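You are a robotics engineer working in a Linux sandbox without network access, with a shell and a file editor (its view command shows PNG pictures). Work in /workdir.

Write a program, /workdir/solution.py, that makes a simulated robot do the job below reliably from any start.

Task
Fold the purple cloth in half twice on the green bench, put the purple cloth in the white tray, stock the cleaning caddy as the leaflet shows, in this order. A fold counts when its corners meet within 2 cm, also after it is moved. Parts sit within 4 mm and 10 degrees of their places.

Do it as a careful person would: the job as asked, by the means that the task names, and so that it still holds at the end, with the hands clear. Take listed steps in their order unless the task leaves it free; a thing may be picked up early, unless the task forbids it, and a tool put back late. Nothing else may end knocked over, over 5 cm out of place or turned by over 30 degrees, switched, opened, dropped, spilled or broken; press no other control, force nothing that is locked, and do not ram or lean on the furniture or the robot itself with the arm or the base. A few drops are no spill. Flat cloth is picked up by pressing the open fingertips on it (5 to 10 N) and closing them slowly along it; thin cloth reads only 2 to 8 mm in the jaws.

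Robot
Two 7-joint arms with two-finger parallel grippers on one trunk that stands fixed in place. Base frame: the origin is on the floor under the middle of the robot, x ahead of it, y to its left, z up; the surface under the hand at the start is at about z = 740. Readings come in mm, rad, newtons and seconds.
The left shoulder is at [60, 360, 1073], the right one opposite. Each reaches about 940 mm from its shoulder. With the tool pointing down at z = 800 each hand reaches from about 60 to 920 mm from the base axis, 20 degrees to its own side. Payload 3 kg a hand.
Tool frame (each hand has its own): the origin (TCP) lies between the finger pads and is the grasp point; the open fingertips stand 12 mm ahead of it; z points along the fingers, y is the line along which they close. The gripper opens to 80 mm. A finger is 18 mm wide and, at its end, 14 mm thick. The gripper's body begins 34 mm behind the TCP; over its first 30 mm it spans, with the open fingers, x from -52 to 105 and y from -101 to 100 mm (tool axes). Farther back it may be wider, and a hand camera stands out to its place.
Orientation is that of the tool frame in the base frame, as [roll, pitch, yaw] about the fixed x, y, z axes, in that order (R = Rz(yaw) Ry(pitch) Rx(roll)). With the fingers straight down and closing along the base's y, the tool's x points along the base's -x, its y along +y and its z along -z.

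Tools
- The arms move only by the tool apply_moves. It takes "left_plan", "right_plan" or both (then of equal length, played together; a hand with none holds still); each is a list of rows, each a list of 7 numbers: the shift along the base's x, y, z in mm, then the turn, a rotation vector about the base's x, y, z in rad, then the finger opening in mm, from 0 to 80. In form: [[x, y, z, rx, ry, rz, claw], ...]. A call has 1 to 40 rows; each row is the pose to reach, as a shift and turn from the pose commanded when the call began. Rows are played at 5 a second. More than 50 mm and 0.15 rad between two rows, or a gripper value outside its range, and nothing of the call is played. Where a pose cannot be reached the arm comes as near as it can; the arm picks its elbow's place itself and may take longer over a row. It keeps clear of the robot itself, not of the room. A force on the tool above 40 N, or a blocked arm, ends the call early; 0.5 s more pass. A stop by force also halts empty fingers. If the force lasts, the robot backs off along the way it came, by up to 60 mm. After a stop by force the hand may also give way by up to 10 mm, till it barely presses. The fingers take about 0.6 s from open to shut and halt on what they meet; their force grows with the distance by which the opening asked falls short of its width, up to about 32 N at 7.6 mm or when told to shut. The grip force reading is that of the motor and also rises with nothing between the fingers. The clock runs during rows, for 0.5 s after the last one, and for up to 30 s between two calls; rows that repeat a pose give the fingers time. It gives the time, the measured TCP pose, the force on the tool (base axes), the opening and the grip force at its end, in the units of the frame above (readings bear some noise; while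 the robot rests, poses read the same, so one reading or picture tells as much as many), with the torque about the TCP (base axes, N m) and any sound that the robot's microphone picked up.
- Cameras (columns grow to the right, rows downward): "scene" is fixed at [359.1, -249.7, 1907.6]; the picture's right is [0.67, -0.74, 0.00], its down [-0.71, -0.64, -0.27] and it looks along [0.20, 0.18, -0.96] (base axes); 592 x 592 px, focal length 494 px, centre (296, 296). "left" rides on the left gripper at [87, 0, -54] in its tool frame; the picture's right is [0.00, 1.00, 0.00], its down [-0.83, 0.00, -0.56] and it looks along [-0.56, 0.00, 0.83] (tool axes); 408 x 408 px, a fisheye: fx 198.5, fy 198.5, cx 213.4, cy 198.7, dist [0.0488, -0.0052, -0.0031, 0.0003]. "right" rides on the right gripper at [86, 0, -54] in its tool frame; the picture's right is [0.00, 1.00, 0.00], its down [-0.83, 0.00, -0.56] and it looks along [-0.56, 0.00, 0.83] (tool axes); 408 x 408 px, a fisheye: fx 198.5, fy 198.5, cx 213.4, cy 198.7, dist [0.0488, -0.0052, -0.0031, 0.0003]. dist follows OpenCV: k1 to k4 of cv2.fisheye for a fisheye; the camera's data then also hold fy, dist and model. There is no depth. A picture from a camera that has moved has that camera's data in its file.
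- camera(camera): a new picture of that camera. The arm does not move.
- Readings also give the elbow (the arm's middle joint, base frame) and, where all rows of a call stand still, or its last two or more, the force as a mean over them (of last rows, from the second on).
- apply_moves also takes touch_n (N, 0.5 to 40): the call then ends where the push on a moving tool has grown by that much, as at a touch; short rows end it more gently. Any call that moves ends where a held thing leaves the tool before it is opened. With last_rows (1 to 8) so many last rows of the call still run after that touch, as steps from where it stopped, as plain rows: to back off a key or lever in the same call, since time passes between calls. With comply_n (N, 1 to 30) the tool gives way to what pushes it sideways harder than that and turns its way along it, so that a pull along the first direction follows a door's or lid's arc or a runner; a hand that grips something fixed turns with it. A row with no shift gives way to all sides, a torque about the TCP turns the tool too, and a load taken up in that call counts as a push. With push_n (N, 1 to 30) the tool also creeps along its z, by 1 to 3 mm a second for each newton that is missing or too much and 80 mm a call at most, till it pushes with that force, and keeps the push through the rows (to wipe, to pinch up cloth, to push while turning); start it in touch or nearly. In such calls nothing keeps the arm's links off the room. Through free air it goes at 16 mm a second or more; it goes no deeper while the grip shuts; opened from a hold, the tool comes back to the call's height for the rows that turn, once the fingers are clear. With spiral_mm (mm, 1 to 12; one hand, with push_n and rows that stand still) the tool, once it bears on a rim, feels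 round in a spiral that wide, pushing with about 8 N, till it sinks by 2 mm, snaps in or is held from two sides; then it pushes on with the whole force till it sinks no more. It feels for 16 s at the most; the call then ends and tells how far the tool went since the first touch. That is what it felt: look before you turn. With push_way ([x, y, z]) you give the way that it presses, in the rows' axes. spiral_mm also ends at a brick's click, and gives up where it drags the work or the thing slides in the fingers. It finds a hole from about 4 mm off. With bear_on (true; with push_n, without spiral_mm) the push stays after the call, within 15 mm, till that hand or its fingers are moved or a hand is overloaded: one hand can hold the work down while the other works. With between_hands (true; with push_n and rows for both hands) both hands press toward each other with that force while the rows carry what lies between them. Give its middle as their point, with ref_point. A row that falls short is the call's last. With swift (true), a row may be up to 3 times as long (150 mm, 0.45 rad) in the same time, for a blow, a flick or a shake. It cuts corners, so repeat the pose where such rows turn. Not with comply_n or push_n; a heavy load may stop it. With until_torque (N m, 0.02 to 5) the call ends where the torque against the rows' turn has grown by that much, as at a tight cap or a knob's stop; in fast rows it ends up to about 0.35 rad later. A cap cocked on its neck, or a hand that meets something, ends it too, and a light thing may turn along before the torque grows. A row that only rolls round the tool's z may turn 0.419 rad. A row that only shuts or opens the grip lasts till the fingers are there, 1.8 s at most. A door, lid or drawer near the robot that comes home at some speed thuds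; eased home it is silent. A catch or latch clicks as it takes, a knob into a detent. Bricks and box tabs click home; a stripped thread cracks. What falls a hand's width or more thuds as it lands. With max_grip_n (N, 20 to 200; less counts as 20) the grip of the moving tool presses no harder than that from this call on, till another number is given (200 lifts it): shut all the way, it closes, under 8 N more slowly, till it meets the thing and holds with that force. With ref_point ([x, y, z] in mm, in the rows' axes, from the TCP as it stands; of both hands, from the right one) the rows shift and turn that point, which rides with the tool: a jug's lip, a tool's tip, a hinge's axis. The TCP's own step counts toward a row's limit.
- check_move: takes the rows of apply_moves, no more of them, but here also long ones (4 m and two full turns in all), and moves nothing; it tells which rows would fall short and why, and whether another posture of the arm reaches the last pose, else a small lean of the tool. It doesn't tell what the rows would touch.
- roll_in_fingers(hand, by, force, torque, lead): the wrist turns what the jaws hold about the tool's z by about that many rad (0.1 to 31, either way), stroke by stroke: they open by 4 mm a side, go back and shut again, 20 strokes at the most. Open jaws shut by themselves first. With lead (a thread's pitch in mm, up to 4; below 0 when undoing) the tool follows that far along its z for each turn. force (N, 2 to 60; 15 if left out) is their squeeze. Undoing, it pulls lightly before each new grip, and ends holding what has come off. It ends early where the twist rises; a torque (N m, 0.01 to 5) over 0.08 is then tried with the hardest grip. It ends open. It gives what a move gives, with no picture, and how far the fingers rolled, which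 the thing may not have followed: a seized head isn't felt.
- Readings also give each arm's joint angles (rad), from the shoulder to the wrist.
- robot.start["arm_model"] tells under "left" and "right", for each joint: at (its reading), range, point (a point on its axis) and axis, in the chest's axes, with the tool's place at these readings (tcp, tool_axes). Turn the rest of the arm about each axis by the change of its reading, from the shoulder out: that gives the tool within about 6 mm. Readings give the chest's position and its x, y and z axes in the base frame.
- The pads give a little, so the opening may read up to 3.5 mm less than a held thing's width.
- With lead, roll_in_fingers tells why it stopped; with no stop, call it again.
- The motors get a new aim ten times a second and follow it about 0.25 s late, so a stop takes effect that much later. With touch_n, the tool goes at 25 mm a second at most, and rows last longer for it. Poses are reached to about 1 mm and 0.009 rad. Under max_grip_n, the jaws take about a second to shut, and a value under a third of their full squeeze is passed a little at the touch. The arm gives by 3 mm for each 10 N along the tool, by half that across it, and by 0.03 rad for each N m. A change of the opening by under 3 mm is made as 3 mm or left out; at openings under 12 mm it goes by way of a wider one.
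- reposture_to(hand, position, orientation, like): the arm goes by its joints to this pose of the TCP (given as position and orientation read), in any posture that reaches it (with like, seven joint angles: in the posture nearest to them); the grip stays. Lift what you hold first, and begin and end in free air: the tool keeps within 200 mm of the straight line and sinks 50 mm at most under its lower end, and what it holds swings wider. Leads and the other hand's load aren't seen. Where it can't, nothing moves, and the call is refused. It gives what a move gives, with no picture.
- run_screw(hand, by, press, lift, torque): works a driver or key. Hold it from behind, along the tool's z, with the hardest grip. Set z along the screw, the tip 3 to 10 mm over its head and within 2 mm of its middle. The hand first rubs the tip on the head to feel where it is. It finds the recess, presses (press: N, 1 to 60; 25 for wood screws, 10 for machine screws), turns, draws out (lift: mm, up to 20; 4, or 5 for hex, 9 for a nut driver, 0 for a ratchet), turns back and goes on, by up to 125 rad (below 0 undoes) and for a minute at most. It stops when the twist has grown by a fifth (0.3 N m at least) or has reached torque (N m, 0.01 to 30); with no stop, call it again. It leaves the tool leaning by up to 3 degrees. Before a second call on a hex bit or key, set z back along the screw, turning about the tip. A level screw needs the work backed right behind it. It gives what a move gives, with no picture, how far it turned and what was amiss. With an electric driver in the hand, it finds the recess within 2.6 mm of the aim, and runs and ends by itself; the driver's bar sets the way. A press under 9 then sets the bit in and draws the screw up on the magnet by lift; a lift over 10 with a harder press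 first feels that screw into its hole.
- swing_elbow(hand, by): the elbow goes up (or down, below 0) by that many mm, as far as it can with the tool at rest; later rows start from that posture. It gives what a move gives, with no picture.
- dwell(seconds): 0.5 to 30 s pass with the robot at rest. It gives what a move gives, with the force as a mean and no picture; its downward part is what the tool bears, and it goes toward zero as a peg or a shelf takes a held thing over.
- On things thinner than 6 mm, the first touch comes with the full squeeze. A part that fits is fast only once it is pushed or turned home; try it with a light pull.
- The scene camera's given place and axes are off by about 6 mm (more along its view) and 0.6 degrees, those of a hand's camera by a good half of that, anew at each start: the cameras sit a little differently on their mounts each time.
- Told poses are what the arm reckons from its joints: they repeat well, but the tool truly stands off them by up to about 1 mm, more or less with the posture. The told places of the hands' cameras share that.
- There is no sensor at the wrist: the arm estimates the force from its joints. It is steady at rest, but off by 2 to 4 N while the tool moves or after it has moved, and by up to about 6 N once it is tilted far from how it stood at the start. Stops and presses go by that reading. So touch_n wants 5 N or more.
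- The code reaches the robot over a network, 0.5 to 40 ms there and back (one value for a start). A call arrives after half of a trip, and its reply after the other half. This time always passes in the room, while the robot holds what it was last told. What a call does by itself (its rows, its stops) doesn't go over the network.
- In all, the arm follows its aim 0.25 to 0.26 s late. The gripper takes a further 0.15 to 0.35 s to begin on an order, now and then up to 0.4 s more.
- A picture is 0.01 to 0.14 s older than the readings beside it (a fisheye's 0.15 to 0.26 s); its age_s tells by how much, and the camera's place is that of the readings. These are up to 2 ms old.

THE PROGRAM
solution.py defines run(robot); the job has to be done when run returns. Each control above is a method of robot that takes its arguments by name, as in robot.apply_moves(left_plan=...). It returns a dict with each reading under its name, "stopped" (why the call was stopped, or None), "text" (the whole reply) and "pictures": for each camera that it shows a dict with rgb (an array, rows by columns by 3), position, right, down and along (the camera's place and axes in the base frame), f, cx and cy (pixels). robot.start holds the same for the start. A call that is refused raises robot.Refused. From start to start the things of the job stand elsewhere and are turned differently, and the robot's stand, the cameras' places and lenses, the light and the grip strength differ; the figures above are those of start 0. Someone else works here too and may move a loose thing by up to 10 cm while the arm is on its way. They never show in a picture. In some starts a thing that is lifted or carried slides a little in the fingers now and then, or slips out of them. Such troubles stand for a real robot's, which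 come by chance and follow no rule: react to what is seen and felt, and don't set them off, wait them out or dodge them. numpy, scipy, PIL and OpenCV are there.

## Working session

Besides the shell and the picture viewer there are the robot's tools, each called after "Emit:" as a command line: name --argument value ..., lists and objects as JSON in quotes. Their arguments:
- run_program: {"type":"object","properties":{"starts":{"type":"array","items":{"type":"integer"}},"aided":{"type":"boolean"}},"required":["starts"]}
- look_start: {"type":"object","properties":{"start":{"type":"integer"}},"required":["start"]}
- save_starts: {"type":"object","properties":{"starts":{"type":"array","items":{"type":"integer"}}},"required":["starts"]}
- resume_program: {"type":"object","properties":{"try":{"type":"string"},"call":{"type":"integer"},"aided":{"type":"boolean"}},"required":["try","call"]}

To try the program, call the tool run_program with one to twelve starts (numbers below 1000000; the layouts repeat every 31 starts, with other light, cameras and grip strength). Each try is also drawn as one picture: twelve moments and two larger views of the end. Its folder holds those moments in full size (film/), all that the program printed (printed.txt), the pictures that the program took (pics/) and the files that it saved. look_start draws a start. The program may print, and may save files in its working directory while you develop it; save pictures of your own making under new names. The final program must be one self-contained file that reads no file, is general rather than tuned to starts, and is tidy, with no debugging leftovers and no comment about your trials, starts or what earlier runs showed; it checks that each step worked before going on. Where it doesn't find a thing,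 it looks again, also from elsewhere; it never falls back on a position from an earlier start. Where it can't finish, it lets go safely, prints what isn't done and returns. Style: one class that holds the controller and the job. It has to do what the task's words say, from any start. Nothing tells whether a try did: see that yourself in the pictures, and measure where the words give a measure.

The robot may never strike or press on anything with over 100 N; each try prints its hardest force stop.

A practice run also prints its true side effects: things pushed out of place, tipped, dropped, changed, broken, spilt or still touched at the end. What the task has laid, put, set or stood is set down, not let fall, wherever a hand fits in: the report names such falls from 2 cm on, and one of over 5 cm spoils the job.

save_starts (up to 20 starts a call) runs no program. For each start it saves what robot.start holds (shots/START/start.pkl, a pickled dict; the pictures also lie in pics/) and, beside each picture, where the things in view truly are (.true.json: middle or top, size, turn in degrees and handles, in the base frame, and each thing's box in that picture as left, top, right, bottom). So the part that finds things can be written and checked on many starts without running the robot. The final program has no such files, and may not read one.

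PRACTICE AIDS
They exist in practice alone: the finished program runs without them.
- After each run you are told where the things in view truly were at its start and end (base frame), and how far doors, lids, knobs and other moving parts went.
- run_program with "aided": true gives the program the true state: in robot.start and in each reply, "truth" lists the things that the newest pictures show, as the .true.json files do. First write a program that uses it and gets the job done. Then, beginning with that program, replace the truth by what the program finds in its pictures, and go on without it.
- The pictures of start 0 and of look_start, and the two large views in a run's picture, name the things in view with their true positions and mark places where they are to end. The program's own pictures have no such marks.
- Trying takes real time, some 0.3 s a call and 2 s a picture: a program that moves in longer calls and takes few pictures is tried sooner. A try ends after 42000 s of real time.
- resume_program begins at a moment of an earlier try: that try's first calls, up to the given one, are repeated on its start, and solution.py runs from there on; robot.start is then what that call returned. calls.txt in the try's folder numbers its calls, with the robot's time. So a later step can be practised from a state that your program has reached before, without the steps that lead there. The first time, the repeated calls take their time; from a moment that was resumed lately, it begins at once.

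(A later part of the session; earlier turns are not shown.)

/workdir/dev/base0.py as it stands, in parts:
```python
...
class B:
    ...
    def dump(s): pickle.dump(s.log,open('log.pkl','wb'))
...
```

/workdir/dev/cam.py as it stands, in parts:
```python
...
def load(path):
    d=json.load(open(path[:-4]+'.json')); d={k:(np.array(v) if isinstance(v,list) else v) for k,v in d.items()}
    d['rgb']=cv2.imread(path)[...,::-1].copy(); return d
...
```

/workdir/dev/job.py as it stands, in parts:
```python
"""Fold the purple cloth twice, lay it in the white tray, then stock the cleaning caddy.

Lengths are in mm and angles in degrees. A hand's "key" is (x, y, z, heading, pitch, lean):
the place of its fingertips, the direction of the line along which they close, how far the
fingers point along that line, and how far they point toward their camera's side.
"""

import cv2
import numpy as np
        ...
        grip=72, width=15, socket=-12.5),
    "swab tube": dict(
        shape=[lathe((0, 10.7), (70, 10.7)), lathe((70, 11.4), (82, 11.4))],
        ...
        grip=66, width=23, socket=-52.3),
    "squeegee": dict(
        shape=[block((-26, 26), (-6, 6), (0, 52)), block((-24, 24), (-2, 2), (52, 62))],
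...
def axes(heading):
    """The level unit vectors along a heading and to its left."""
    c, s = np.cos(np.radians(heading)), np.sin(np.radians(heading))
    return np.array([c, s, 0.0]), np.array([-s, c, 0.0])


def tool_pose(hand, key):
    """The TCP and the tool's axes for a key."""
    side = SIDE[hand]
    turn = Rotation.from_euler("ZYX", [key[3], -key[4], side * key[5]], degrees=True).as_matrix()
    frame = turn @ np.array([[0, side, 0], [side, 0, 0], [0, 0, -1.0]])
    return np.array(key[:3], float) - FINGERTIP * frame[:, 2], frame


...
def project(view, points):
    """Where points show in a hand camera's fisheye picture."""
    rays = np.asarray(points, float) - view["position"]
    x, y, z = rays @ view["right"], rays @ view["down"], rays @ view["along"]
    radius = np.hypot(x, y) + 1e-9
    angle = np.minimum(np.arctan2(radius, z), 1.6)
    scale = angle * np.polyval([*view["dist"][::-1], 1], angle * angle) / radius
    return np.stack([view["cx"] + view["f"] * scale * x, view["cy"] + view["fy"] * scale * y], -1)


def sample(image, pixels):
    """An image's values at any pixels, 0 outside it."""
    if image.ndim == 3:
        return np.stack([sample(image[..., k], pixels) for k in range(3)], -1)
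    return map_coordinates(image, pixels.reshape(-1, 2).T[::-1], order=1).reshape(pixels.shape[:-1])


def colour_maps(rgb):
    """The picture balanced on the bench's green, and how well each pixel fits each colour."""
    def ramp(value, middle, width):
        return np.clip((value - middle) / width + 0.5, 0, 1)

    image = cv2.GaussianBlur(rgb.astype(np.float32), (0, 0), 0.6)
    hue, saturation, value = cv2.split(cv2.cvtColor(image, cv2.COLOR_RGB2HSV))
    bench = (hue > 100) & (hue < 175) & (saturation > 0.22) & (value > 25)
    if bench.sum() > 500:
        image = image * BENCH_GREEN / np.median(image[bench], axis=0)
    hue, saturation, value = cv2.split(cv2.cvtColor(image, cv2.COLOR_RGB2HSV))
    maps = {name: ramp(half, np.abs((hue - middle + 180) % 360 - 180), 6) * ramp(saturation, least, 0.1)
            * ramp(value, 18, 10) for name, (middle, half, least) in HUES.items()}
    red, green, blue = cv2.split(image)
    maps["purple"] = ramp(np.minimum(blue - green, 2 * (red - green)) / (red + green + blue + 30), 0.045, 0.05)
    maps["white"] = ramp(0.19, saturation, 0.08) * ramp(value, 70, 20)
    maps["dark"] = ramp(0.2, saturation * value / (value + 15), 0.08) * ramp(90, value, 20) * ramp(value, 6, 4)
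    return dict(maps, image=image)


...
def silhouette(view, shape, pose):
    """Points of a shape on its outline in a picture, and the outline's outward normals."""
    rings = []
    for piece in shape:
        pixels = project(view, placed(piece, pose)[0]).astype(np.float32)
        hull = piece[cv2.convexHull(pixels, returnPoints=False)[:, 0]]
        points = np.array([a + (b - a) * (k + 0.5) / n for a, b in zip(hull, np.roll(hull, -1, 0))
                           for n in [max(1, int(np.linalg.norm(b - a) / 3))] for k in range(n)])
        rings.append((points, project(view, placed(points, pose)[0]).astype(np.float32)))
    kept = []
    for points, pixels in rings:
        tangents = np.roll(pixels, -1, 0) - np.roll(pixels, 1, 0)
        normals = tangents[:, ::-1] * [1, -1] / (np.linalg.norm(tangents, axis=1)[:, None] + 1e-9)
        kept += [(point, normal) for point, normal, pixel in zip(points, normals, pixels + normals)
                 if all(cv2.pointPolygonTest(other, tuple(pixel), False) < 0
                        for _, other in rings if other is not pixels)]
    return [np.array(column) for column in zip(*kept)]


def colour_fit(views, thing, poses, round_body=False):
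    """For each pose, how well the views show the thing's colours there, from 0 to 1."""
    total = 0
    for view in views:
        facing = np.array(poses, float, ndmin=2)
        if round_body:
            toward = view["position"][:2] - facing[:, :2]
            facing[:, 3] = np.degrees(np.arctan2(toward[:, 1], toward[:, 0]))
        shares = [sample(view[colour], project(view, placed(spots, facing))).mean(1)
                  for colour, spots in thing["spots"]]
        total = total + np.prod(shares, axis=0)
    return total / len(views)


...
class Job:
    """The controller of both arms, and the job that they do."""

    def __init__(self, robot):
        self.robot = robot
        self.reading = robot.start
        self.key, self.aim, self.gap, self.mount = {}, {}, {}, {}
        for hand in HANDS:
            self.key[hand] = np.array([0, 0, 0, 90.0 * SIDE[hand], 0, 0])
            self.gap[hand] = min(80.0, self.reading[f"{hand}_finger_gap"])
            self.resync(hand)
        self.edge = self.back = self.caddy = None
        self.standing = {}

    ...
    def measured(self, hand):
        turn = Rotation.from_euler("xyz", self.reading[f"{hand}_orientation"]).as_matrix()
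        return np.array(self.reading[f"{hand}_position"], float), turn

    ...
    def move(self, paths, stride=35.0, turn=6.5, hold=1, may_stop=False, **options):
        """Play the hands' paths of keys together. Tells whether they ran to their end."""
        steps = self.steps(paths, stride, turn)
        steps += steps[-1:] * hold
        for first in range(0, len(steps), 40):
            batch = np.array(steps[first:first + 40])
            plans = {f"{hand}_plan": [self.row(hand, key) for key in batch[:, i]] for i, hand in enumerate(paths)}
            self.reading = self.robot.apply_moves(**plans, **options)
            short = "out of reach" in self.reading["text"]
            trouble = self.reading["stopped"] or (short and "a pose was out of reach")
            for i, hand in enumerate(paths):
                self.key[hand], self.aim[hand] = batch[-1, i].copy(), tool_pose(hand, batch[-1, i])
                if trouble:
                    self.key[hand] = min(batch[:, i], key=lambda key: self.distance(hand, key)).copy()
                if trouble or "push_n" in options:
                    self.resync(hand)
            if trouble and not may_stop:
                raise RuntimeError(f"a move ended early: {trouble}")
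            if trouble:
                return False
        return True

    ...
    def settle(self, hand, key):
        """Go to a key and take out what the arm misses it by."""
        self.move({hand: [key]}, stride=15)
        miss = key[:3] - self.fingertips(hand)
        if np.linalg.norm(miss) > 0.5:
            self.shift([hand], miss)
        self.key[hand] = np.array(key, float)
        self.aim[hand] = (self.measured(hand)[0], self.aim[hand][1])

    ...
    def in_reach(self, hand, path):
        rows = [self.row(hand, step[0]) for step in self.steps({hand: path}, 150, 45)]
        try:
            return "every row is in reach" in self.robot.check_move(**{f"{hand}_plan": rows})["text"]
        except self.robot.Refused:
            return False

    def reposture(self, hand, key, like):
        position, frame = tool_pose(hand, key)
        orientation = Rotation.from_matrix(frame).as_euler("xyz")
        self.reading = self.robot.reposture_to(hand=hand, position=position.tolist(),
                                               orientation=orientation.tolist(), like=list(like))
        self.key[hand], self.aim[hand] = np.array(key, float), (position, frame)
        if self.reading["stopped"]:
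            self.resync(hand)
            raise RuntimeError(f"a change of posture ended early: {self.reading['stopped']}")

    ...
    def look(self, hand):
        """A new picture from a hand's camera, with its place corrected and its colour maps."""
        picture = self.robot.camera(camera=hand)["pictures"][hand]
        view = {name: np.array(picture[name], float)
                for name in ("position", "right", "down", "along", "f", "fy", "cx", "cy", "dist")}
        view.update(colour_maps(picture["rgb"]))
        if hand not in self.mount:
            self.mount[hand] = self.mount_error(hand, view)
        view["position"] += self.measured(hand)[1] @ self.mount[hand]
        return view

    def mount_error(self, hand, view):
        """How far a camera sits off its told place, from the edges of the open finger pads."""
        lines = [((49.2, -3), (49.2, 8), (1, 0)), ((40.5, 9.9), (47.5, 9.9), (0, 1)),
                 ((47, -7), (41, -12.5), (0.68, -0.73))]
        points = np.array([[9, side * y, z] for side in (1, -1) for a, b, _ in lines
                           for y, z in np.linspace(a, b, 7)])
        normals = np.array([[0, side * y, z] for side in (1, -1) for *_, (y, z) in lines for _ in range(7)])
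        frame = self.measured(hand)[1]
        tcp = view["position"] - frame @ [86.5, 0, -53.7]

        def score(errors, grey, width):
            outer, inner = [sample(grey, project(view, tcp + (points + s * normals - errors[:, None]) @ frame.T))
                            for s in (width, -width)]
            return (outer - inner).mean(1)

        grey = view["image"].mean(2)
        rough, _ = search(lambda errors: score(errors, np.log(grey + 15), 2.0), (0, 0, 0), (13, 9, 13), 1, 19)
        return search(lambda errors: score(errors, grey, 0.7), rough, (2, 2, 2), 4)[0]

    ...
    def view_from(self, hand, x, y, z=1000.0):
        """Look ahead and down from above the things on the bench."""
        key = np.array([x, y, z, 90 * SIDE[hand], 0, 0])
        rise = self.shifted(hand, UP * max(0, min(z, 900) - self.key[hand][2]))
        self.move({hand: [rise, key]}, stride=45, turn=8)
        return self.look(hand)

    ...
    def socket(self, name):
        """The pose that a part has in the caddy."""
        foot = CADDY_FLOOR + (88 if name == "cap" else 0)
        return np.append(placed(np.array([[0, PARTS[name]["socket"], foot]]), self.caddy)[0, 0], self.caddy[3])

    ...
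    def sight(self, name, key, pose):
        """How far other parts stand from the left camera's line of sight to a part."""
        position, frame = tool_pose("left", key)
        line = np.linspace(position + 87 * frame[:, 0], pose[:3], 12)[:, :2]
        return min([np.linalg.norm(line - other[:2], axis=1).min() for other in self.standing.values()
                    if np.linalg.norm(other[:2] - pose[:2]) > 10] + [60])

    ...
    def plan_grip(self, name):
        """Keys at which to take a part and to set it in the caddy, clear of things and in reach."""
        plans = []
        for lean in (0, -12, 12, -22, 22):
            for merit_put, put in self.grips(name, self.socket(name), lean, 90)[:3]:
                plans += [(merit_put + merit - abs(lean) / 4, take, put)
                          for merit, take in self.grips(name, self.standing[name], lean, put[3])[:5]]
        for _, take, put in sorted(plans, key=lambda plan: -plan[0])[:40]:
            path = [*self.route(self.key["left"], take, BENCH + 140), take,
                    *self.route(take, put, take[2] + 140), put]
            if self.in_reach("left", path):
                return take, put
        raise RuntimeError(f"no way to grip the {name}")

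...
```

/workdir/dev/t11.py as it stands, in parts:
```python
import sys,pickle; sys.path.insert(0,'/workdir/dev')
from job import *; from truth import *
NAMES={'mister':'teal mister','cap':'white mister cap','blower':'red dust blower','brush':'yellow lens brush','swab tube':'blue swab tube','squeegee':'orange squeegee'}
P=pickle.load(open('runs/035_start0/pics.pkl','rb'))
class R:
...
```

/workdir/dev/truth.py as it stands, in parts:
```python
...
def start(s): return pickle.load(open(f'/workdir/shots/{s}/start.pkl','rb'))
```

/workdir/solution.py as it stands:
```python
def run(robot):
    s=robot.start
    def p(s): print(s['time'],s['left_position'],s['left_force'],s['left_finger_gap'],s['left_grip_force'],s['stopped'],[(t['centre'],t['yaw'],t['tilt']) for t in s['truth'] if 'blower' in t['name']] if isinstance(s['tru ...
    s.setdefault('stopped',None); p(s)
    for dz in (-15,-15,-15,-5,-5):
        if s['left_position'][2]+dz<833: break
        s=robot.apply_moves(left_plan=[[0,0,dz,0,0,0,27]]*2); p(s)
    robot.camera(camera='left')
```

View /workdir/view/a.png

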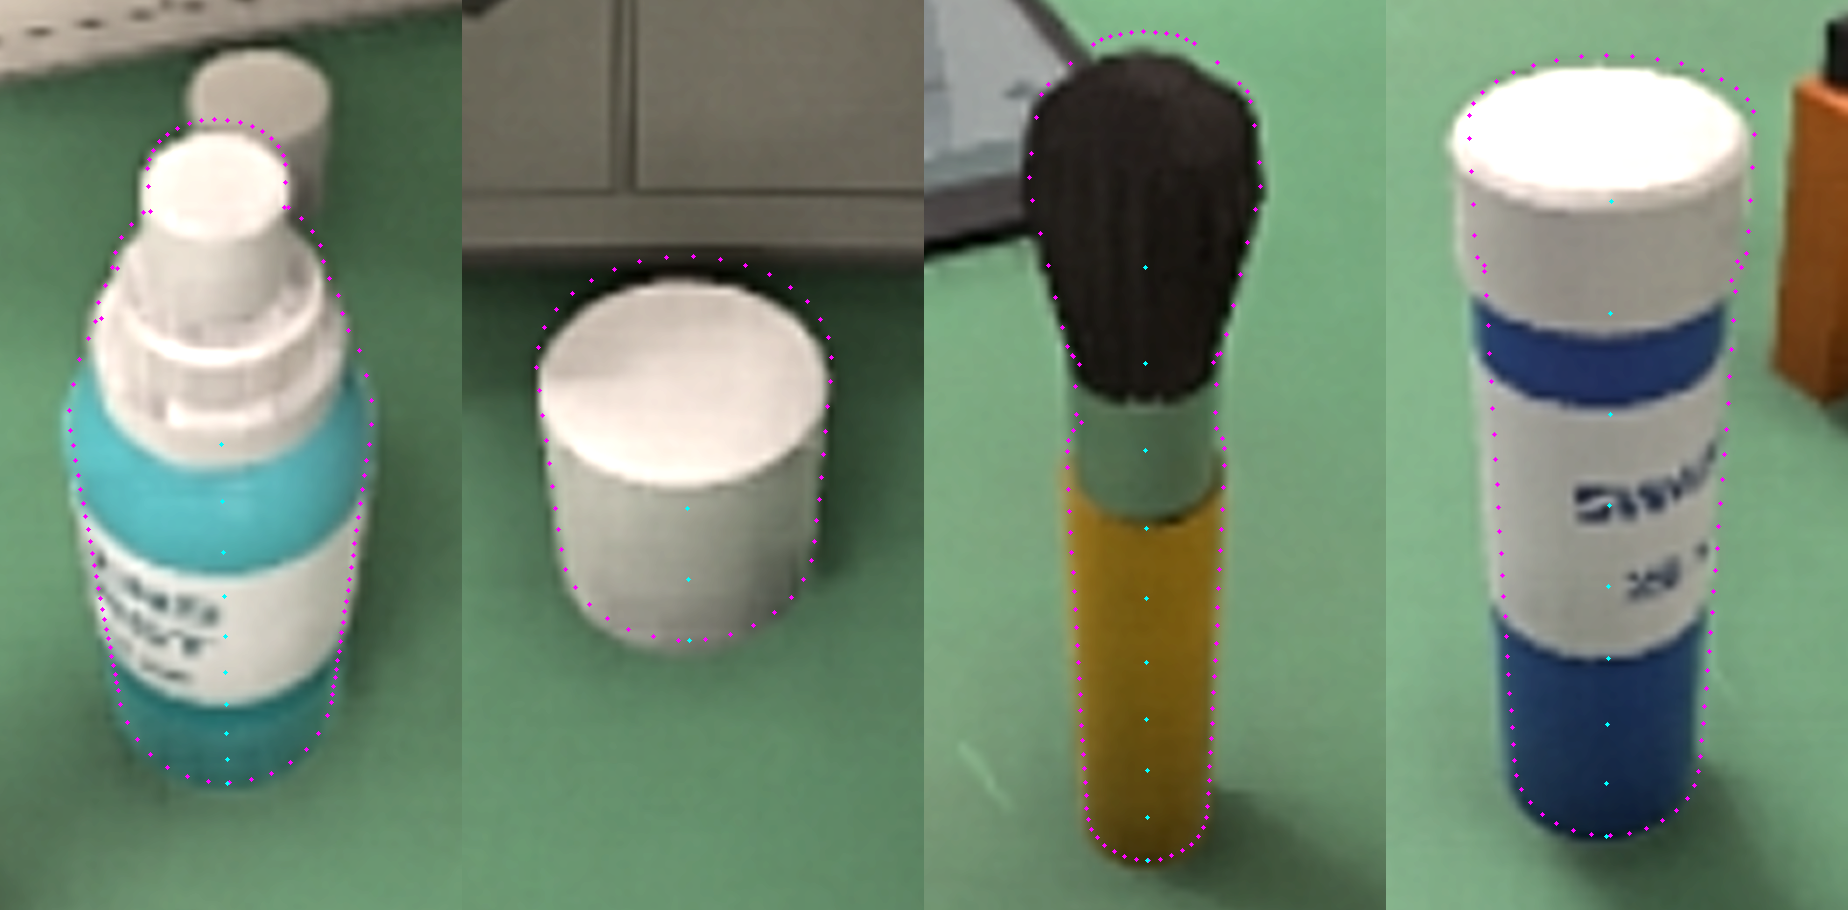

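```bash
cd /workdir && cp -r src src_old1 && cat > src/a_head.py <<'E'
"""Fold the purple cloth twice, lay it in the white tray, then stock the cleaning caddy.

Lengths are in mm and angles in degrees. A hand's "key" is (x, y, z, heading, pitch, lean):
the place of its fingertips, the direction of the line along which they close, how far the
fingers point along that line, and how far they point toward their camera's side.
A thing's "pose" is (x, y, z, heading, tilt, spin): its own z axis is tilted toward the
heading, and the thing is spun about that axis.
"""

from itertools import product

import cv2
import numpy as np
from scipy.ndimage import map_coordinates
from scipy.spatial import cKDTree
from scipy.spatial.transform import Rotation

BENCH = 740.0
HANDS = ("left", "right")
SIDE = {"left": 1, "right": -1}
UP = np.array([0.0, 0.0, 1.0])
RISE = np.array([0.0, 0.0, 1.0, 0.0, 0.0, 0.0])
FINGERTIP = 12.0
LEFT_SHOULDER = np.array([60.0, 360.0, 1073.0])
BENCH_GREEN = np.array([72.0, 108.0, 80.0], np.float32)

# Joint angles near which an arm works with its fingers down.
UPRIGHT = {"left": (0.0, 0.1, 0.0, 2.0, 0.0, 1.0, 0.0), "right": (0.0, 0.1, 0.0, 2.0, 0.0, 1.0, 0.0)}

# Hue, half its range and least saturation, in a picture balanced on the bench's green.
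HUES = {"green": (133, 27, 0.17), "teal": (180, 16, 0.3), "blue": (220, 17, 0.42),
        "red": (2, 12, 0.5), "orange": (26, 10, 0.55), "yellow": (46, 11, 0.52)}


def lathe(*profile, y=0.0):
    """Points round a convex turned body, from its (height, radius) pairs."""
    heights, radii = np.array(profile, float).T
    levels = np.union1d(heights, np.arange(heights[0], heights[-1], 5))
    turn = np.linspace(0, 2 * np.pi, 32, endpoint=False)
    return np.array([[r * np.cos(a), y + r * np.sin(a), z]
                     for z, r in zip(levels, np.interp(levels, heights, radii)) for a in turn])


def block(xs, ys, zs, pitch=6):
    """Points all through a box."""
    spans = [np.linspace(a, b, int(np.ceil(abs(b - a) / pitch)) + 1) for a, b in (xs, ys, zs)]
    return np.stack(np.meshgrid(*spans), -1).reshape(-1, 3)


def bands(radius, *heights):
    """Points on the side of a turned body that faces along x."""
    return np.array([[radius * np.cos(a), radius * np.sin(a), z] for z in heights for a in (-0.8, 0, 0.8)])


def part(shape, spots, grip, width, socket, rests, turned=True):
    """A part of the caddy, with its origin moved from its foot up to where it is gripped.

    shape: its convex pieces. spots: points that show its colours, the most telling first.
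    socket: its place along the caddy and its foot's height there. rests: its tilts and
    spins on a level top.
    """
    shape = [piece - UP * grip for piece in shape]
    return dict(shape=shape, points=np.vstack(shape), grip=grip, width=width, socket=socket, turned=turned,
                spots=[(colour, points - UP * grip) for colour, points in spots], rests=[(0, 0), *rests])


CADDY_FLOOR, CADDY_RIM = 8.0, 34.0
CADDY_SHAPE = [block((-34, 34), (-114, 114), (0, 6)), lathe((6, 22), (34, 22.5), y=86.3),
               lathe((6, 18), (34, 18), y=33.2), lathe((6, 13), (34, 13), y=-12.5),
               lathe((6, 16), (34, 16), y=-52.3), block((-31, 31), (-105, -83.8), (6, 32))]
CADDY = dict(
    shape=CADDY_SHAPE, points=np.vstack(CADDY_SHAPE), turned=False,
    spots=[("dark", block((-28, -28), (-105, 105), (6, 6), 20)), ("dark", block((28, 28), (-105, 105), (6, 6), 20)),
           ("green", np.vstack([block((-44, -44), (-105, 105), (0, 0), 30),
                                block((-25, 25), (-135, 135), (0, 0), 300)]))])

# The parts in the order of the leaflet.
PARTS = {
    "mister": part(
        [lathe((0, 16.4), (73, 16.4), (78, 15.2), (82, 12.5)), lathe((82, 12.3), (88, 12.3)),
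         lathe((88, 10), (96, 10)), lathe((96, 6), (109, 6))],
        [("teal", bands(16, 8, 20)), ("white", bands(16, 40, 56)), ("teal", bands(15, 71, 76))],
        grip=77, width=33, socket=(86.3, CADDY_FLOOR), rests=[(90, 0)]),
    "cap": part(
        [lathe((0, 13), (26, 13))],
        [("white", np.vstack([bands(8, 9, 17), lathe((21, 6))[::8]])),
         ("green", np.vstack([bands(21, 0), bands(-21, 26), block((0, 0), (-21, 21), (8, 18), 50)]))],
        grip=17, width=26, socket=(86.3, CADDY_FLOOR + 88), rests=[(90, 0), (180, 0)]),
    "blower": part(
        [lathe((0, 12.9), (26, 12.9)), lathe((82, 4.6), (117, 2.2)),
         lathe((24, 12), (35, 19.6), (44, 22.4), (52, 22.9), (62, 21), (72, 16.2), (81, 9.3))],
        [("red", np.vstack([bands(20, 42, 52, 62), bands(-9, 72), block((0, 0), (-19, 19), (48, 58), 40)])),
         ("red", bands(9, 5, 14))],
        grip=97, width=8, socket=(33.2, CADDY_FLOOR), rests=[(79, 0), (108, 0)]),
    "brush": part(
        [lathe((0, 7.7), (62, 7.7)), lathe((62, 6.6), (76, 6.6)),
         lathe((76, 7.2), (93, 9.8), (100, 8.7), (104, 5))],
        [("yellow", bands(6.5, 6, 20, 36, 52)), ("dark", bands(6, 86, 97))],
        grip=72, width=15, socket=(-12.5, CADDY_FLOOR), rests=[(89, 0)]),
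    "swab tube": part(
        [lathe((0, 10.7), (70, 10.7)), lathe((70, 11.4), (81, 11.4), (82, 10.4))],
        [("blue", bands(10, 5, 14, 23, 64)), ("white", bands(10, 38, 52, 76))],
        grip=66, width=23, socket=(-52.3, CADDY_FLOOR), rests=[(90, 0)]),
    "squeegee": part(
        [block((-6, 6), (-26, 26), (0, 52)), block((-2, 2), (-24, 24), (52, 62))],
        [("orange", block((-4, 4), (-22, 22), (4, 40), 15))],
        grip=46, width=52, socket=(-94.4, CADDY_FLOOR), rests=[(90, 0), (90, 90)], turned=False),
}

# The gripper in its tool frame: body, camera, stalk, plug, wrist and forearm; then a finger.
GRIPPER = np.vstack([block((-22, 22), (-101, 101), (-35, -43), 8), block((-22, 22), (-101, 101), (-55, -105), 15),
                     block((76, 113), (-17, 17), (-47, -85), 9), block((25, 80), (-6, 6), (-68, -100), 9),
                     block((-53, -27), (-19, 19), (-44, -86), 9), block((-46, 46), (-46, 46), (-105, -190), 19),
                     block((-90, 90), (-90, 90), (-200, -300), 30)])
FINGER = np.vstack([block((-10, 10), (0, 14), (12, -8), 5), block((-11, 11), (8, 27), (-14, -35), 7)])


def axes(heading):
    """The level unit vectors along a heading and to its left."""
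    c, s = np.cos(np.radians(heading)), np.sin(np.radians(heading))
    return np.array([c, s, 0.0]), np.array([-s, c, 0.0])


def heading_of(vector):
    return np.degrees(np.arctan2(vector[1], vector[0]))


def tool_pose(hand, key):
    """The TCP and the tool's axes for a key."""
    side = SIDE[hand]
    turn = Rotation.from_euler("ZYX", [key[3], -key[4], side * key[5]], degrees=True).as_matrix()
    frame = turn @ np.array([[0, side, 0], [side, 0, 0], [0, 0, -1.0]])
    return np.array(key[:3], float) - FINGERTIP * frame[:, 2], frame


def frames(poses):
    return Rotation.from_euler("ZYZ", np.asarray(poses, float)[..., 3:], degrees=True).as_matrix()


def placed(points, poses):
    """The points of a thing at a pose, or at each of many."""
    return points @ frames(poses).swapaxes(-1, -2) + np.asarray(poses, float)[..., None, :3]


def resting(thing, x, y, heading, tilt=0, spin=0):
    """The pose of a thing that rests on the bench."""
    pose = np.array([x, y, 0, heading, tilt, spin], float)
    return pose + RISE * (BENCH - placed(thing["points"], pose)[:, 2].min())


def project(view, points):
    """Where points show in a hand camera's fisheye picture."""
    rays = np.asarray(points, float) - view["position"]
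    x, y, z = rays @ view["right"], rays @ view["down"], rays @ view["along"]
    radius = np.hypot(x, y) + 1e-9
    angle = np.minimum(np.arctan2(radius, z), 1.6)
    scale = angle * np.polyval([*view["dist"][::-1], 1], angle * angle) / radius
    return np.stack([view["cx"] + view["f"] * scale * x, view["cy"] + view["fy"] * scale * y], -1)


def sample(image, pixels):
    """An image's values at any pixels, 0 outside it."""
    if image.ndim == 3:
        return np.stack([sample(image[..., k], pixels) for k in range(3)], -1)
    return map_coordinates(image, pixels.reshape(-1, 2).T[::-1], order=1).reshape(pixels.shape[:-1])


def colour_maps(rgb):
    """The picture balanced on the bench's green, and how well each pixel fits each colour."""
    def ramp(value, middle, width):
        return np.clip((value - middle) / width + 0.5, 0, 1)

    image = cv2.GaussianBlur(rgb.astype(np.float32), (0, 0), 0.6)
    hue, saturation, value = cv2.split(cv2.cvtColor(image, cv2.COLOR_RGB2HSV))
    bench = (hue > 100) & (hue < 175) & (saturation > 0.22) & (value > 25)
    if bench.sum() > 500:
        image = image * BENCH_GREEN / np.median(image[bench], axis=0)
    hue, saturation, value = cv2.split(cv2.cvtColor(image, cv2.COLOR_RGB2HSV))
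    maps = {name: ramp(half, np.abs((hue - middle + 180) % 360 - 180), 6) * ramp(saturation, least, 0.1)
            * ramp(value, 18, 10) for name, (middle, half, least) in HUES.items()}
    red, green, blue = cv2.split(image)
    maps["purple"] = ramp(np.minimum(blue - green, 2 * (red - green)) / (red + green + blue + 30), 0.045, 0.05)
    maps["white"] = ramp(0.19, saturation, 0.08) * ramp(value, 70, 20)
    maps["dark"] = ramp(0.2, saturation * value / (value + 15), 0.08) * ramp(90, value, 20) * ramp(value, 6, 4)
    return dict(maps, image=image)


def plan_view(views, colour, xs, ys, z=BENCH):
    """How much of a colour each view shows on a level grid: rows by x, columns by y."""
    grid = np.stack(np.meshgrid(xs, ys, [z], indexing="ij"), -1)[:, :, 0]
    return np.array([sample(view[colour], project(view, grid)) for view in views])


def search(score, centre, spans, count=300, rounds=8):
    """The best-scoring values, and their score, in a box round a centre that narrows in each round."""
    centre, spans = np.array(centre, float), np.array(spans, float)
    scatter = np.random.default_rng(0).uniform(-1, 1, (rounds, count, len(spans)))
    scatter[:, 0] = 0
    for offsets in scatter:
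        trials = centre + offsets * spans
        values = score(trials)
        centre, spans = trials[np.argmax(values)], spans * 0.58
    return centre, values.max()


def outline_of(view, points):
    return cv2.convexHull(project(view, points).astype(np.float32), returnPoints=False)[:, 0]


def silhouette(view, shape, pose):
    """Points of a shape on its outline in a picture, and the outline's outward normals."""
    rings = []
    for piece in shape:
        hull = piece[outline_of(view, placed(piece, pose))]
        points = np.array([a + (b - a) * (k + 0.5) / n for a, b in zip(hull, np.roll(hull, -1, 0))
                           for n in [max(1, int(np.linalg.norm(b - a) / 3))] for k in range(n)])
        rings.append((points, project(view, placed(points, pose)).astype(np.float32)))
    kept = []
    for points, pixels in rings:
        tangents = np.roll(pixels, -1, 0) - np.roll(pixels, 1, 0)
        normals = tangents[:, ::-1] * [1, -1] / (np.linalg.norm(tangents, axis=1)[:, None] + 1e-9)
        kept += [(point, normal) for point, normal, pixel in zip(points, normals, pixels + normals)
                 if all(cv2.pointPolygonTest(other, tuple(pixel), False) < 0
                        for _, other in rings if other is not pixels)]
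    return [np.array(column) for column in zip(*kept)]


def colour_fit(views, thing, poses):
    """For each pose, how well the views show the thing's colours there, from 0 to 1."""
    poses, total = np.array(poses, float, ndmin=2), 0
    for view in views:
        if thing["turned"]:
            poses[:, 5] = 0
            poses[:, 5] = heading_of(np.einsum("nij,ni->jn", frames(poses), view["position"] - poses[:, :3]))
        total = total + np.prod([sample(view[colour], project(view, placed(spots, poses))).mean(1)
                                 for colour, spots in thing["spots"]], axis=0)
    return total / len(views)


def edge_fit(views, thing, pose, spans):
    """The pose near a guess at which the thing's outline lies best on the views' edges, and how well."""
    outlines = [silhouette(view, thing["shape"], pose) for view in views]

    def score(poses):
        total = 0
        for view, (points, normals) in zip(views, outlines):
            pixels = project(view, placed(points, poses))
            step = sample(view["image"], pixels + normals) - sample(view["image"], pixels - normals)
            contrast = np.linalg.norm(step, axis=-1)
            total = total + (contrast / (contrast + 30)).mean(1)
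        return total / len(views)

    return search(score, pose, spans)


E
cat > src/b_core.py <<'E'
class Job:
    """The controller of both arms, and the job that they do."""

    def __init__(self, robot):
        self.robot = robot
        self.reading = robot.start
        self.key = {hand: np.array([*self.fingertips(hand), 90.0 * SIDE[hand], 0, 0]) for hand in HANDS}
        self.gap = {hand: 80.0 for hand in HANDS}
        self.mount = {}
        self.edge = self.back = self.caddy = self.clutter = None
        self.parts, self.stocked, self.clicked = {}, set(), False

    # Motion

    def measured(self, hand):
        turn = Rotation.from_euler("xyz", self.reading[f"{hand}_orientation"]).as_matrix()
        return np.array(self.reading[f"{hand}_position"], float), turn

    def fingertips(self, hand):
        position, frame = self.measured(hand)
        return position + FINGERTIP * frame[:, 2]

    def jaws(self, hand):
        return self.reading[f"{hand}_finger_gap"]

    def row(self, hand, key):
        (position, frame), (now, facing) = tool_pose(hand, key), self.measured(hand)
        turn = Rotation.from_matrix(frame @ facing.T).as_rotvec()
        return [float(value) for value in (*(position - now), *turn, self.gap[hand])]

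    @staticmethod
    def steps(paths, stride, turn):
        """Keys in even steps along paths of equal length, indexed by step and path."""
        keys = np.array(paths, float).swapaxes(0, 1)
        steps = []
        for a, b in zip(keys, keys[1:]):
            count = max(np.linalg.norm((b - a)[:, :3], axis=1).max() / stride,
                        np.abs(b - a)[:, 3:].sum(1).max() / turn)
            steps += list(np.linspace(a, b, int(np.ceil(count - 0.01)) + 1)[1:])
        return np.array(steps or keys[-1:])

    def move(self, paths, stride=35.0, turn=6.5, hold=0, may_stop=False, **options):
        """Play the hands' paths of keys together. Tells whether they ran to their end."""
        steps = self.steps([[self.key[hand], *path] for hand, path in paths.items()], stride, turn)
        steps = np.concatenate([steps] + [steps[-1:]] * hold)
        for first in range(0, len(steps), 40):
            batch = dict(zip(paths, steps[first:first + 40].swapaxes(0, 1)))
            plans = {f"{hand}_plan": [self.row(hand, key) for key in keys] for hand, keys in batch.items()}
            self.reading = self.robot.apply_moves(**plans, **options)
            text = self.reading["text"]
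            trouble = self.reading["stopped"] or ("out of reach" in text and "a pose was out of reach")
            for hand, keys in batch.items():
                misses = [np.linalg.norm(np.multiply(self.row(hand, key)[:6], [1, 1, 1, 100, 100, 100]))
                          for key in keys]
                self.key[hand] = np.array([*self.fingertips(hand), *keys[np.argmin(misses) if trouble else -1, 3:]])
            if trouble and not may_stop:
                raise RuntimeError(f"a move ended early: {trouble}")
            if trouble:
                return False
        return True

    def shift(self, hands, shift, **options):
        return self.move({hand: [self.key[hand] + [*shift, 0, 0, 0]] for hand in hands}, **options)

    def rise(self, hands, height, **options):
        """Bring the fingertips straight up, unless they are that high above the bench already."""
        if min(self.key[hand][2] for hand in hands) < BENCH + height - 2:
            self.move({hand: [self.key[hand] + RISE * max(0, BENCH + height - self.key[hand][2])]
                       for hand in hands}, **{"stride": 20, **options})

    def settle(self, hand, key):
        """Go to a key and take out what the arm misses it by."""
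        for _ in range(2):
            if np.abs(key - self.key[hand]).max() > 0.4:
                self.move({hand: [key]}, stride=15, hold=1)

    def set_jaws(self, hands, gap, **options):
        for hand in hands:
            self.gap[hand] = float(np.clip(gap, 0, 80))
        self.shift(hands, (0, 0, 0), hold=2, may_stop=True, **options)

    def in_reach(self, hand, path):
        rows = [self.row(hand, key) for key in self.steps([[self.key[hand], *path]], 150, 45)[:, 0]]
        try:
            return "every row is in reach" in self.robot.check_move(**{f"{hand}_plan": rows})["text"]
        except self.robot.Refused:
            return False

    def reposture(self, hand, key, like):
        position, frame = tool_pose(hand, key)
        orientation = Rotation.from_matrix(frame).as_euler("xyz")
        self.reading = self.robot.reposture_to(hand=hand, position=position.tolist(),
                                               orientation=orientation.tolist(), like=list(like))
        self.key[hand] = np.array([*self.fingertips(hand), *key[3:]])
        if self.reading["stopped"]:
            raise RuntimeError(f"a change of posture ended early: {self.reading['stopped']}")

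    # Cameras

    def look(self, hand):
        """A new picture from a hand's camera, with its place corrected and its colour maps."""
        picture = self.robot.camera(camera=hand)["pictures"][hand]
        view = {name: np.array(picture[name], float)
                for name in ("position", "right", "down", "along", "f", "fy", "cx", "cy", "dist")}
        view.update(colour_maps(picture["rgb"]))
        if hand not in self.mount:
            self.mount[hand] = self.mount_error(hand, view)
        view["position"] += self.measured(hand)[1] @ self.mount[hand]
        return view

    def mount_error(self, hand, view):
        """How far a camera sits off its told place, from the edges of the open finger pads."""
        lines = [((49.2, -3), (49.2, 8), (1, 0)), ((40.5, 9.9), (47.5, 9.9), (0, 1)),
                 ((47, -7), (41, -12.5), (0.68, -0.73))]
        points = np.array([[9, side * y, z] for side in (1, -1) for a, b, _ in lines
                           for y, z in np.linspace(a, b, 7)])
        normals = np.array([[0, side * y, z] for side in (1, -1) for *_, (y, z) in lines for _ in range(7)])
        frame = self.measured(hand)[1]
        tcp = view["position"] - frame @ [86.5, 0, -53.7]

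        def score(errors, grey, width):
            outer, inner = [sample(grey, project(view, tcp + (points + s * normals - errors[:, None]) @ frame.T))
                            for s in (width, -width)]
            return (outer - inner).mean(1)

        grey = view["image"].mean(2)
        rough, _ = search(lambda errors: score(errors, np.log(grey + 15), 2.0), (0, 0, 0), (13, 9, 13), 7000, 1)
        return search(lambda errors: score(errors, grey, 0.7), rough, (2.5, 2.5, 2.5))[0]

    def view_from(self, hand, x, y, z):
        """Look ahead and down from above the things on the bench."""
        self.rise([hand], 150)
        self.move({hand: [(x, y, z, 90 * SIDE[hand], 0, 0)]}, stride=45, turn=8, hold=1)
        return self.look(hand)

E
cat > src/d_caddy.py <<'E'
    # Finding the caddy and its parts

    def find_caddy(self, views):
        poses = [(x, y, BENCH, heading, 0, 0) for x in np.arange(self.edge + 35, self.edge + 230, 8)
                 for y in range(-50, 750, 8) for heading in range(-30, 31, 6)]
        rough = poses[np.argmax(colour_fit(views, CADDY, poses))]
        pose, fit = search(lambda trials: colour_fit(views, CADDY, trials), rough, (8, 8, 0, 5, 0, 0))
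        return edge_fit(views, CADDY, pose, (6, 6, 0, 3, 0, 0))[0] if fit > 0.25 else None

    def socket(self, name):
        """The pose that a part has in the caddy."""
        along, foot = PARTS[name]["socket"]
        origin = placed(np.array([[0, along, foot + PARTS[name]["grip"]]]), self.caddy)[0]
        return np.array([*origin, self.caddy[3] + 90, 0, 0])

    def is_stocked(self, name, views):
        """Whether a part shows above the rim of its socket."""
        thing, pose = PARTS[name], self.socket(name)
        shown = [(colour, spots[placed(spots, pose)[:, 2] > BENCH + CADDY_RIM]) for colour, spots in thing["spots"]]
        shown = [(colour, spots) for colour, spots in shown if len(spots) and colour != "green"]
        if name == "cap":
            shown = [("white", lathe((26, 11.5))[::2])]
        fit = search(lambda poses: colour_fit(views, dict(thing, spots=shown), poses), pose, (2.5, 2.5, 0, 0, 0, 0))[1]
        return fit > (0.85 if name == "cap" else 0.4)

    def refine(self, name, views, pose):
        """A part's pose near a guess, and how well its colours and outline fit there."""
        thing = PARTS[name]
        turn = 0 if thing["turned"] and pose[4] % 180 == 0 else 1
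        pose, _ = search(lambda poses: colour_fit(views, thing, poses), pose, (6, 6, 0, 12 * turn, 0, 0), rounds=4)
        for span in (5, 1.5):
            pose, outline = edge_fit(views, thing, pose, (span, span, 0, 2 * span * turn, 0, 0))
        return pose, colour_fit(views, thing, pose)[0] * outline

    def find_part(self, name, views):
        """The pose in which a part stands or lies on the bench, or None."""
        thing = PARTS[name]
        colour, spots = thing["spots"][0]
        anchor = spots[:, 2:].mean() * UP[None]
        xs, ys = np.arange(self.edge, self.back + 40, 5), self.caddy[1] + np.arange(-520, 420, 5)
        found = []
        for tilt, spin in thing["rests"]:
            headings = [0] if thing["turned"] and tilt % 180 == 0 else range(0, 360, 15)
            rests = np.array([resting(thing, 0, 0, heading, tilt, spin) for heading in headings])
            anchors = placed(anchor, rests)[:, 0]
            shares = plan_view(views, colour, xs, ys, anchors[0, 2]).mean(0)
            rests[:, :2] -= anchors[:, :2]
            poses = [rest + [xs[i], ys[j], 0, 0, 0, 0] for i, j in np.argwhere(shares > 0.7 * shares.max())
                     for rest in rests]
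            if poses:
                found.append(self.refine(name, views, poses[np.argmax(colour_fit(views, thing, poses))]))
        pose, fit = max(found, key=lambda candidate: candidate[1], default=(None, 0))
        return pose if fit > 0.1 else None

    def find_parts(self, views):
        """Find all parts; the white cap last, where no other part shows."""
        self.parts, self.stocked = {}, set()
        views = [dict(view, white=view["white"].copy()) for view in views]
        for name in sorted(PARTS, key=lambda name: name == "cap"):
            if (name != "cap" or "mister" in self.stocked) and self.is_stocked(name, views):
                self.parts[name] = self.socket(name)
                self.stocked.add(name)
                continue
            for view, (other, pose) in product(views if name == "cap" else [], self.parts.items()):
                points = placed(PARTS[other]["points"], pose)
                outline = project(view, points[outline_of(view, points)]).round().astype(np.int32)
                cv2.fillConvexPoly(view["white"], outline, 0)
            pose = self.find_part(name, views)
            if pose is not None:
                self.parts[name] = pose

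    def find_clutter(self, views):
        """Points over whatever else covers the bench, as the tray and other people's things."""
        xs, ys = np.arange(self.edge + 12, self.back - 12, 8), self.caddy[1] + np.arange(-480, 400, 8)
        covered = (plan_view(views, "green", xs, ys).max(0) < 0.3).astype(np.uint8)
        rows, columns = np.nonzero(cv2.morphologyEx(covered, cv2.MORPH_OPEN, np.ones((3, 3))))
        cells = np.column_stack([xs[rows], ys[columns]])
        known = np.vstack([placed(CADDY["points"], self.caddy), self.solids()])
        cells = cells[cKDTree(known[:, :2]).query(cells)[0] > 35]
        return np.array([(x, y, BENCH + z) for x, y in cells for z in (10, 25, 40)]).reshape(-1, 3)

    def survey(self):
        """Find the caddy and its parts, from more places as long as one of them is missing."""
        self.set_jaws(["left"], 80)
        middle = 300.0 if self.caddy is None else self.caddy[1]
        views = [self.view_from("left", 620, middle + side, 960) for side in (-120, 120)]
        spots = [(560, 0, 910), (760, 0, 1010), (700, 260, 980), (640, -300, 980)]
        caddy = self.find_caddy(views)
        for x, side, z in spots:
            views.append(self.view_from("left", x, (middle if caddy is None else caddy[1]) + side, z))
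            caddy = self.find_caddy(views)
            if caddy is None:
                continue
            if self.caddy is None or np.abs(caddy - self.caddy).max() > 3:
                self.caddy = edge_fit(views[2:3], CADDY, caddy, (1.5, 1.5, 0, 0.7, 0, 0))[0]
            if self.back is None:
                xs, ys = np.arange(caddy[0] + 150, 1150, 2), caddy[1] + np.arange(-220, 40, 4)
                self.back = xs[np.argmax(plan_view(views, "green", xs, ys).max(0).mean(1) < 0.15)]
            self.find_parts(views)
            if len(self.parts) == len(PARTS):
                break
        if caddy is None:
            raise RuntimeError("the caddy can't be found")
        self.clutter = self.find_clutter(views)

    # Planning the left hand's grips

    def solids(self, but=None):
        return np.vstack([placed(PARTS[name]["points"], pose) for name, pose in self.parts.items() if name != but]
                         + [np.empty((0, 3))])

    def gauge(self, but, gap):
        """A function that tells the room which the left hand and its load have at a key."""
        things = cKDTree(np.vstack([self.solids(but), placed(CADDY["points"], self.caddy), self.clutter]))
        finger = FINGER + [0, gap / 2, 0]
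        hand = np.vstack([GRIPPER, finger, finger * [1, -1, 1]])

        def room(key, load=None):
            position, frame = tool_pose("left", key)
            points = position + (hand if load is None else np.vstack([hand, load])) @ frame.T
            x, _, z = points.T
            over_bench = np.hypot(np.maximum(self.edge - x, 0), np.maximum(z - BENCH, 0))
            over_bench[len(GRIPPER):len(hand)] = 99
            return min(over_bench.min(), (self.back + 0.35 * (z - BENCH) - x).min() + 2,
                       things.query(points[z < BENCH + 150], distance_upper_bound=20)[0].min(initial=20))

        return room

    @staticmethod
    def grip_key(pose, lean):
        """The left hand's key with its pads on the origin of a part, or as near as the bench allows."""
        key = np.array([0, 0, 0, (pose[3] + 230) % 360 - 140, 0, lean], float)
        key[:3] = pose[:3] + FINGERTIP * tool_pose("left", key)[1][:, 2]
        key[2] = max(key[2], BENCH + 2 + 9 * abs(np.sin(np.radians(lean))))
        return key

    @staticmethod
    def spellings(name, pose):
        """The poses that place a part alike; the fingers can close across the heading of each."""
        if PARTS[name]["turned"] and pose[4] % 180 == 0:
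            return [np.array([*pose[:3], heading, *pose[4:]]) for heading in np.arange(0, 360, 7.5)]
        return [pose, pose * [1, 1, 1, 1, -1, 1] + [0, 0, 0, 180, 0, 0]]

    def merit(self, room, key):
        """How good a key is for its room and for the arm's stretch; very low where it can't be used."""
        position, frame = tool_pose("left", key)
        stretch = np.linalg.norm(position - 210 * frame[:, 2] - LEFT_SHOULDER)
        space = room(key) if stretch < 803 else 0
        strain = max(0, stretch - 770) / 5 + max(0, abs(key[3] - 45) - 125) / 5 + abs(key[5]) / 7
        return min(space, 14) - strain if space > 6 else -np.inf

    def sight(self, name, key):
        """How far other parts stand from the left camera's line of sight to a part."""
        position, frame = tool_pose("left", key)
        line = np.linspace(position + 87 * frame[:, 0], position, 12)[:, :2]
        return min([np.linalg.norm(line - pose[:2], axis=1).min()
                    for other, pose in self.parts.items() if other != name] + [60])

    def route(self, start, goal, room, load=None):
        """The lowest way from one key over to another with room all along, or None."""
        across = np.append(axes(heading_of(goal - start))[1], [0, 0, 0])
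        for height, bend in product(range(20, 241, 20), (0, 60, -60)):
            path = np.array([start, start, (start + goal) / 2 + bend * across, goal, goal])
            path[1:4, 0] = np.clip(path[1:4, 0], min(start[0], goal[0]), self.back - 110)
            path[:, 2] = np.maximum(path[:, 2], BENCH + height)
            if all(room(key, load) > 13 for key in [path[0], *self.steps([path], 15, 10)[::-1, 0]]):
                return list(path)
        return None

    def plan_transfer(self, name, goals, room):
        """How to bring a part to one of some poses: its pose as gripped, the two keys and the routes."""
        plans, put_merits = [], {}
        goals = [spelling for goal in goals for spelling in self.spellings(name, goal)]
        for pose, lean in product(self.spellings(name, self.parts[name]), (0, -12, 12, -22, 22, -35, 35, 47)):
            take = self.grip_key(pose, lean)
            ends = [(i, lean + goal[4] - pose[4]) for i, goal in enumerate(goals) if abs(lean + goal[4] - pose[4]) < 50]
            merit = self.merit(room, take) + self.sight(name, take) / 10 if ends else -np.inf
            for i, end in ends if np.isfinite(merit) else []:
                if (i, end) not in put_merits:
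                    put_merits[i, end] = self.merit(room, self.grip_key(goals[i], end))
                turn = abs((goals[i][3] + 230) % 360 - 140 - take[3])
                plans.append((merit + put_merits[i, end] - turn / 60, pose, take, goals[i], end))
        plans = sorted((plan for plan in plans if np.isfinite(plan[0])), key=lambda plan: -plan[0])
        tried = []
        for _, pose, take, goal, end in plans:
            put = self.grip_key(goal, end)
            if len(tried) == 25 or any(np.abs(np.append(take, put) - keys).max() < 10 for keys in tried):
                continue
            tried.append(np.append(take, put))
            position, frame = tool_pose("left", take)
            points = placed(PARTS[name]["points"], pose)
            hover = take + RISE * max(points[:, 2].max() + 18 - take[2], 50)
            approach = self.route(self.key["left"], hover, self.gauge(None, self.gap["left"]))
            carry = self.route(take + RISE * 25, put + RISE * 40, room, (points[::3] - position) @ frame)
            if approach and carry and self.in_reach("left", [*approach, take, *carry, put]):
                return pose, take, goal, put, [*approach, hover], carry
        return None

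    def goals(self, name):
        """Sets of poses to bring a part to next, the most useful first: its socket, then clear spots."""
        thing, (tilt, spin) = PARTS[name], self.parts[name][4:]
        things = cKDTree(np.vstack([self.solids(name), placed(CADDY["points"], self.caddy), self.clutter])[:, :2])

        def clear_spot(x):
            spots = [(x, self.caddy[1] - side) for side in range(230, 380, 20)]
            return spots[np.argmax(np.minimum(things.query(spots)[0], 110))]

        if tilt == 0:
            yield [self.socket(name)]
        flat = min(thing["rests"][1:], key=lambda rest: abs(rest[0] - tilt) + abs(rest[1] - spin) + 99 * (rest[0] > 150))
        if tilt < 150:
            yield [resting(thing, *clear_spot(self.edge + x), heading, 0, spin)
                   for x in (70, 140) for heading in ((0,) if thing["turned"] else (0, 45, 90, 135))]
        spot = clear_spot(self.edge + (70 if tilt > 150 else 170))
        yield [resting(thing, *spot, heading, *flat) for heading in ((0,) if tilt > 150 else (180, 210, 240))]

    # Stocking the caddy

    def holding(self, width):
        return width - 5 < self.jaws("left") < width + 3

    def take(self, name, pose, take, approach, width):
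        """Look at a part from close by, then grip it. Returns where its origin is in the tool frame."""
        self.move({"left": approach[:-1]}, stride=40, turn=8)
        self.set_jaws(["left"], width + 20)
        self.move({"left": approach[-1:]}, stride=20, hold=1)
        seen, fit = self.refine(name, [self.look("left")], pose)
        if fit < 0.12 or np.linalg.norm(seen[:2] - pose[:2]) > 7:
            raise RuntimeError(f"the {name} isn't where it was")
        take = take + (seen - pose) * [1, 1, 1, 1, 0, 0]
        self.settle("left", take + RISE * (self.key["left"][2] - take[2] - 8))
        self.move({"left": [take]}, stride=10, touch_n=7)
        self.settle("left", take)
        self.set_jaws(["left"], 0)
        if not self.holding(width):
            raise RuntimeError(f"the fingers missed the {name}")
        position, frame = self.measured("left")
        return take, (seen[:3] - position) @ frame * [1, 0, 1]

    def held_foot(self, name, goal, origin):
        """How far the held part's foot is off the line down to its goal, as the hand's camera sees it."""
        position, frame = self.measured("left")
        pose = np.array([*(position + frame @ origin), *goal[3:]])
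        piece = PARTS[name]["shape"][0]
        view = self.look("left")
        points, normals = silhouette(view, [piece], pose)
        low = points[:, 2] < piece[:, 2].min() + 14
        points, normals = placed(points[low], pose), normals[low]
        colour = view[PARTS[name]["spots"][0][0]]
        directions = np.array(axes(goal[3]))

        def score(shifts):
            pixels = project(view, points + (shifts @ directions)[:, None])
            step = sample(view["image"], pixels + normals) - sample(view["image"], pixels - normals)
            contrast = np.linalg.norm(step, axis=-1)
            inside = sample(colour, pixels - 2 * normals)
            return (contrast / (contrast + 30) * (0.3 + inside)).mean(1) - np.abs(shifts).sum(1) / 100

        return pose[:3] + search(score, (0, 0), (10, 2))[0] @ directions - goal[:3]

    def insert(self, name, goal, put, origin):
        """Lower the held part into its socket, feeling round where it lands on the rim."""
        along, across = axes(goal[3])
        self.settle("left", put + RISE * 40)
        put = put - [*self.held_foot(name, goal, origin)[:2], 0, 0, 0, 0]
        for a, b in ((0, 0), (2.5, 0), (-2.5, 0), (0, 2.5), (0, -2.5), (5, 0), (-5, 0), (7.5, 0), (-7.5, 0)):
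            key = put + [*(a * along + b * across), 0, 0, 0]
            self.settle("left", key + RISE * (self.key["left"][2] - key[2]))
            self.move({"left": [key - RISE * 2]}, stride=2.5, touch_n=6, may_stop=True)
            if self.key["left"][2] - key[2] < 16 or self.jaws("left") < 2:
                return
            self.shift(["left"], UP * 6, stride=6)
        raise RuntimeError(f"the {name} doesn't go in")

    def press_cap(self):
        """Push down on the cap till it clicks."""
        self.move({"left": [self.key["left"]]}, hold=6, push_n=29, push_way=[0, 0, -1], may_stop=True)
        self.clicked |= "snap" in self.reading["text"]

    def set_down(self, key):
        self.move({"left": [key + RISE * 14]}, stride=12, touch_n=6, may_stop=True)
        self.move({"left": [key - RISE * 6]}, stride=2, touch_n=6, may_stop=True)

    def transfer(self, name):
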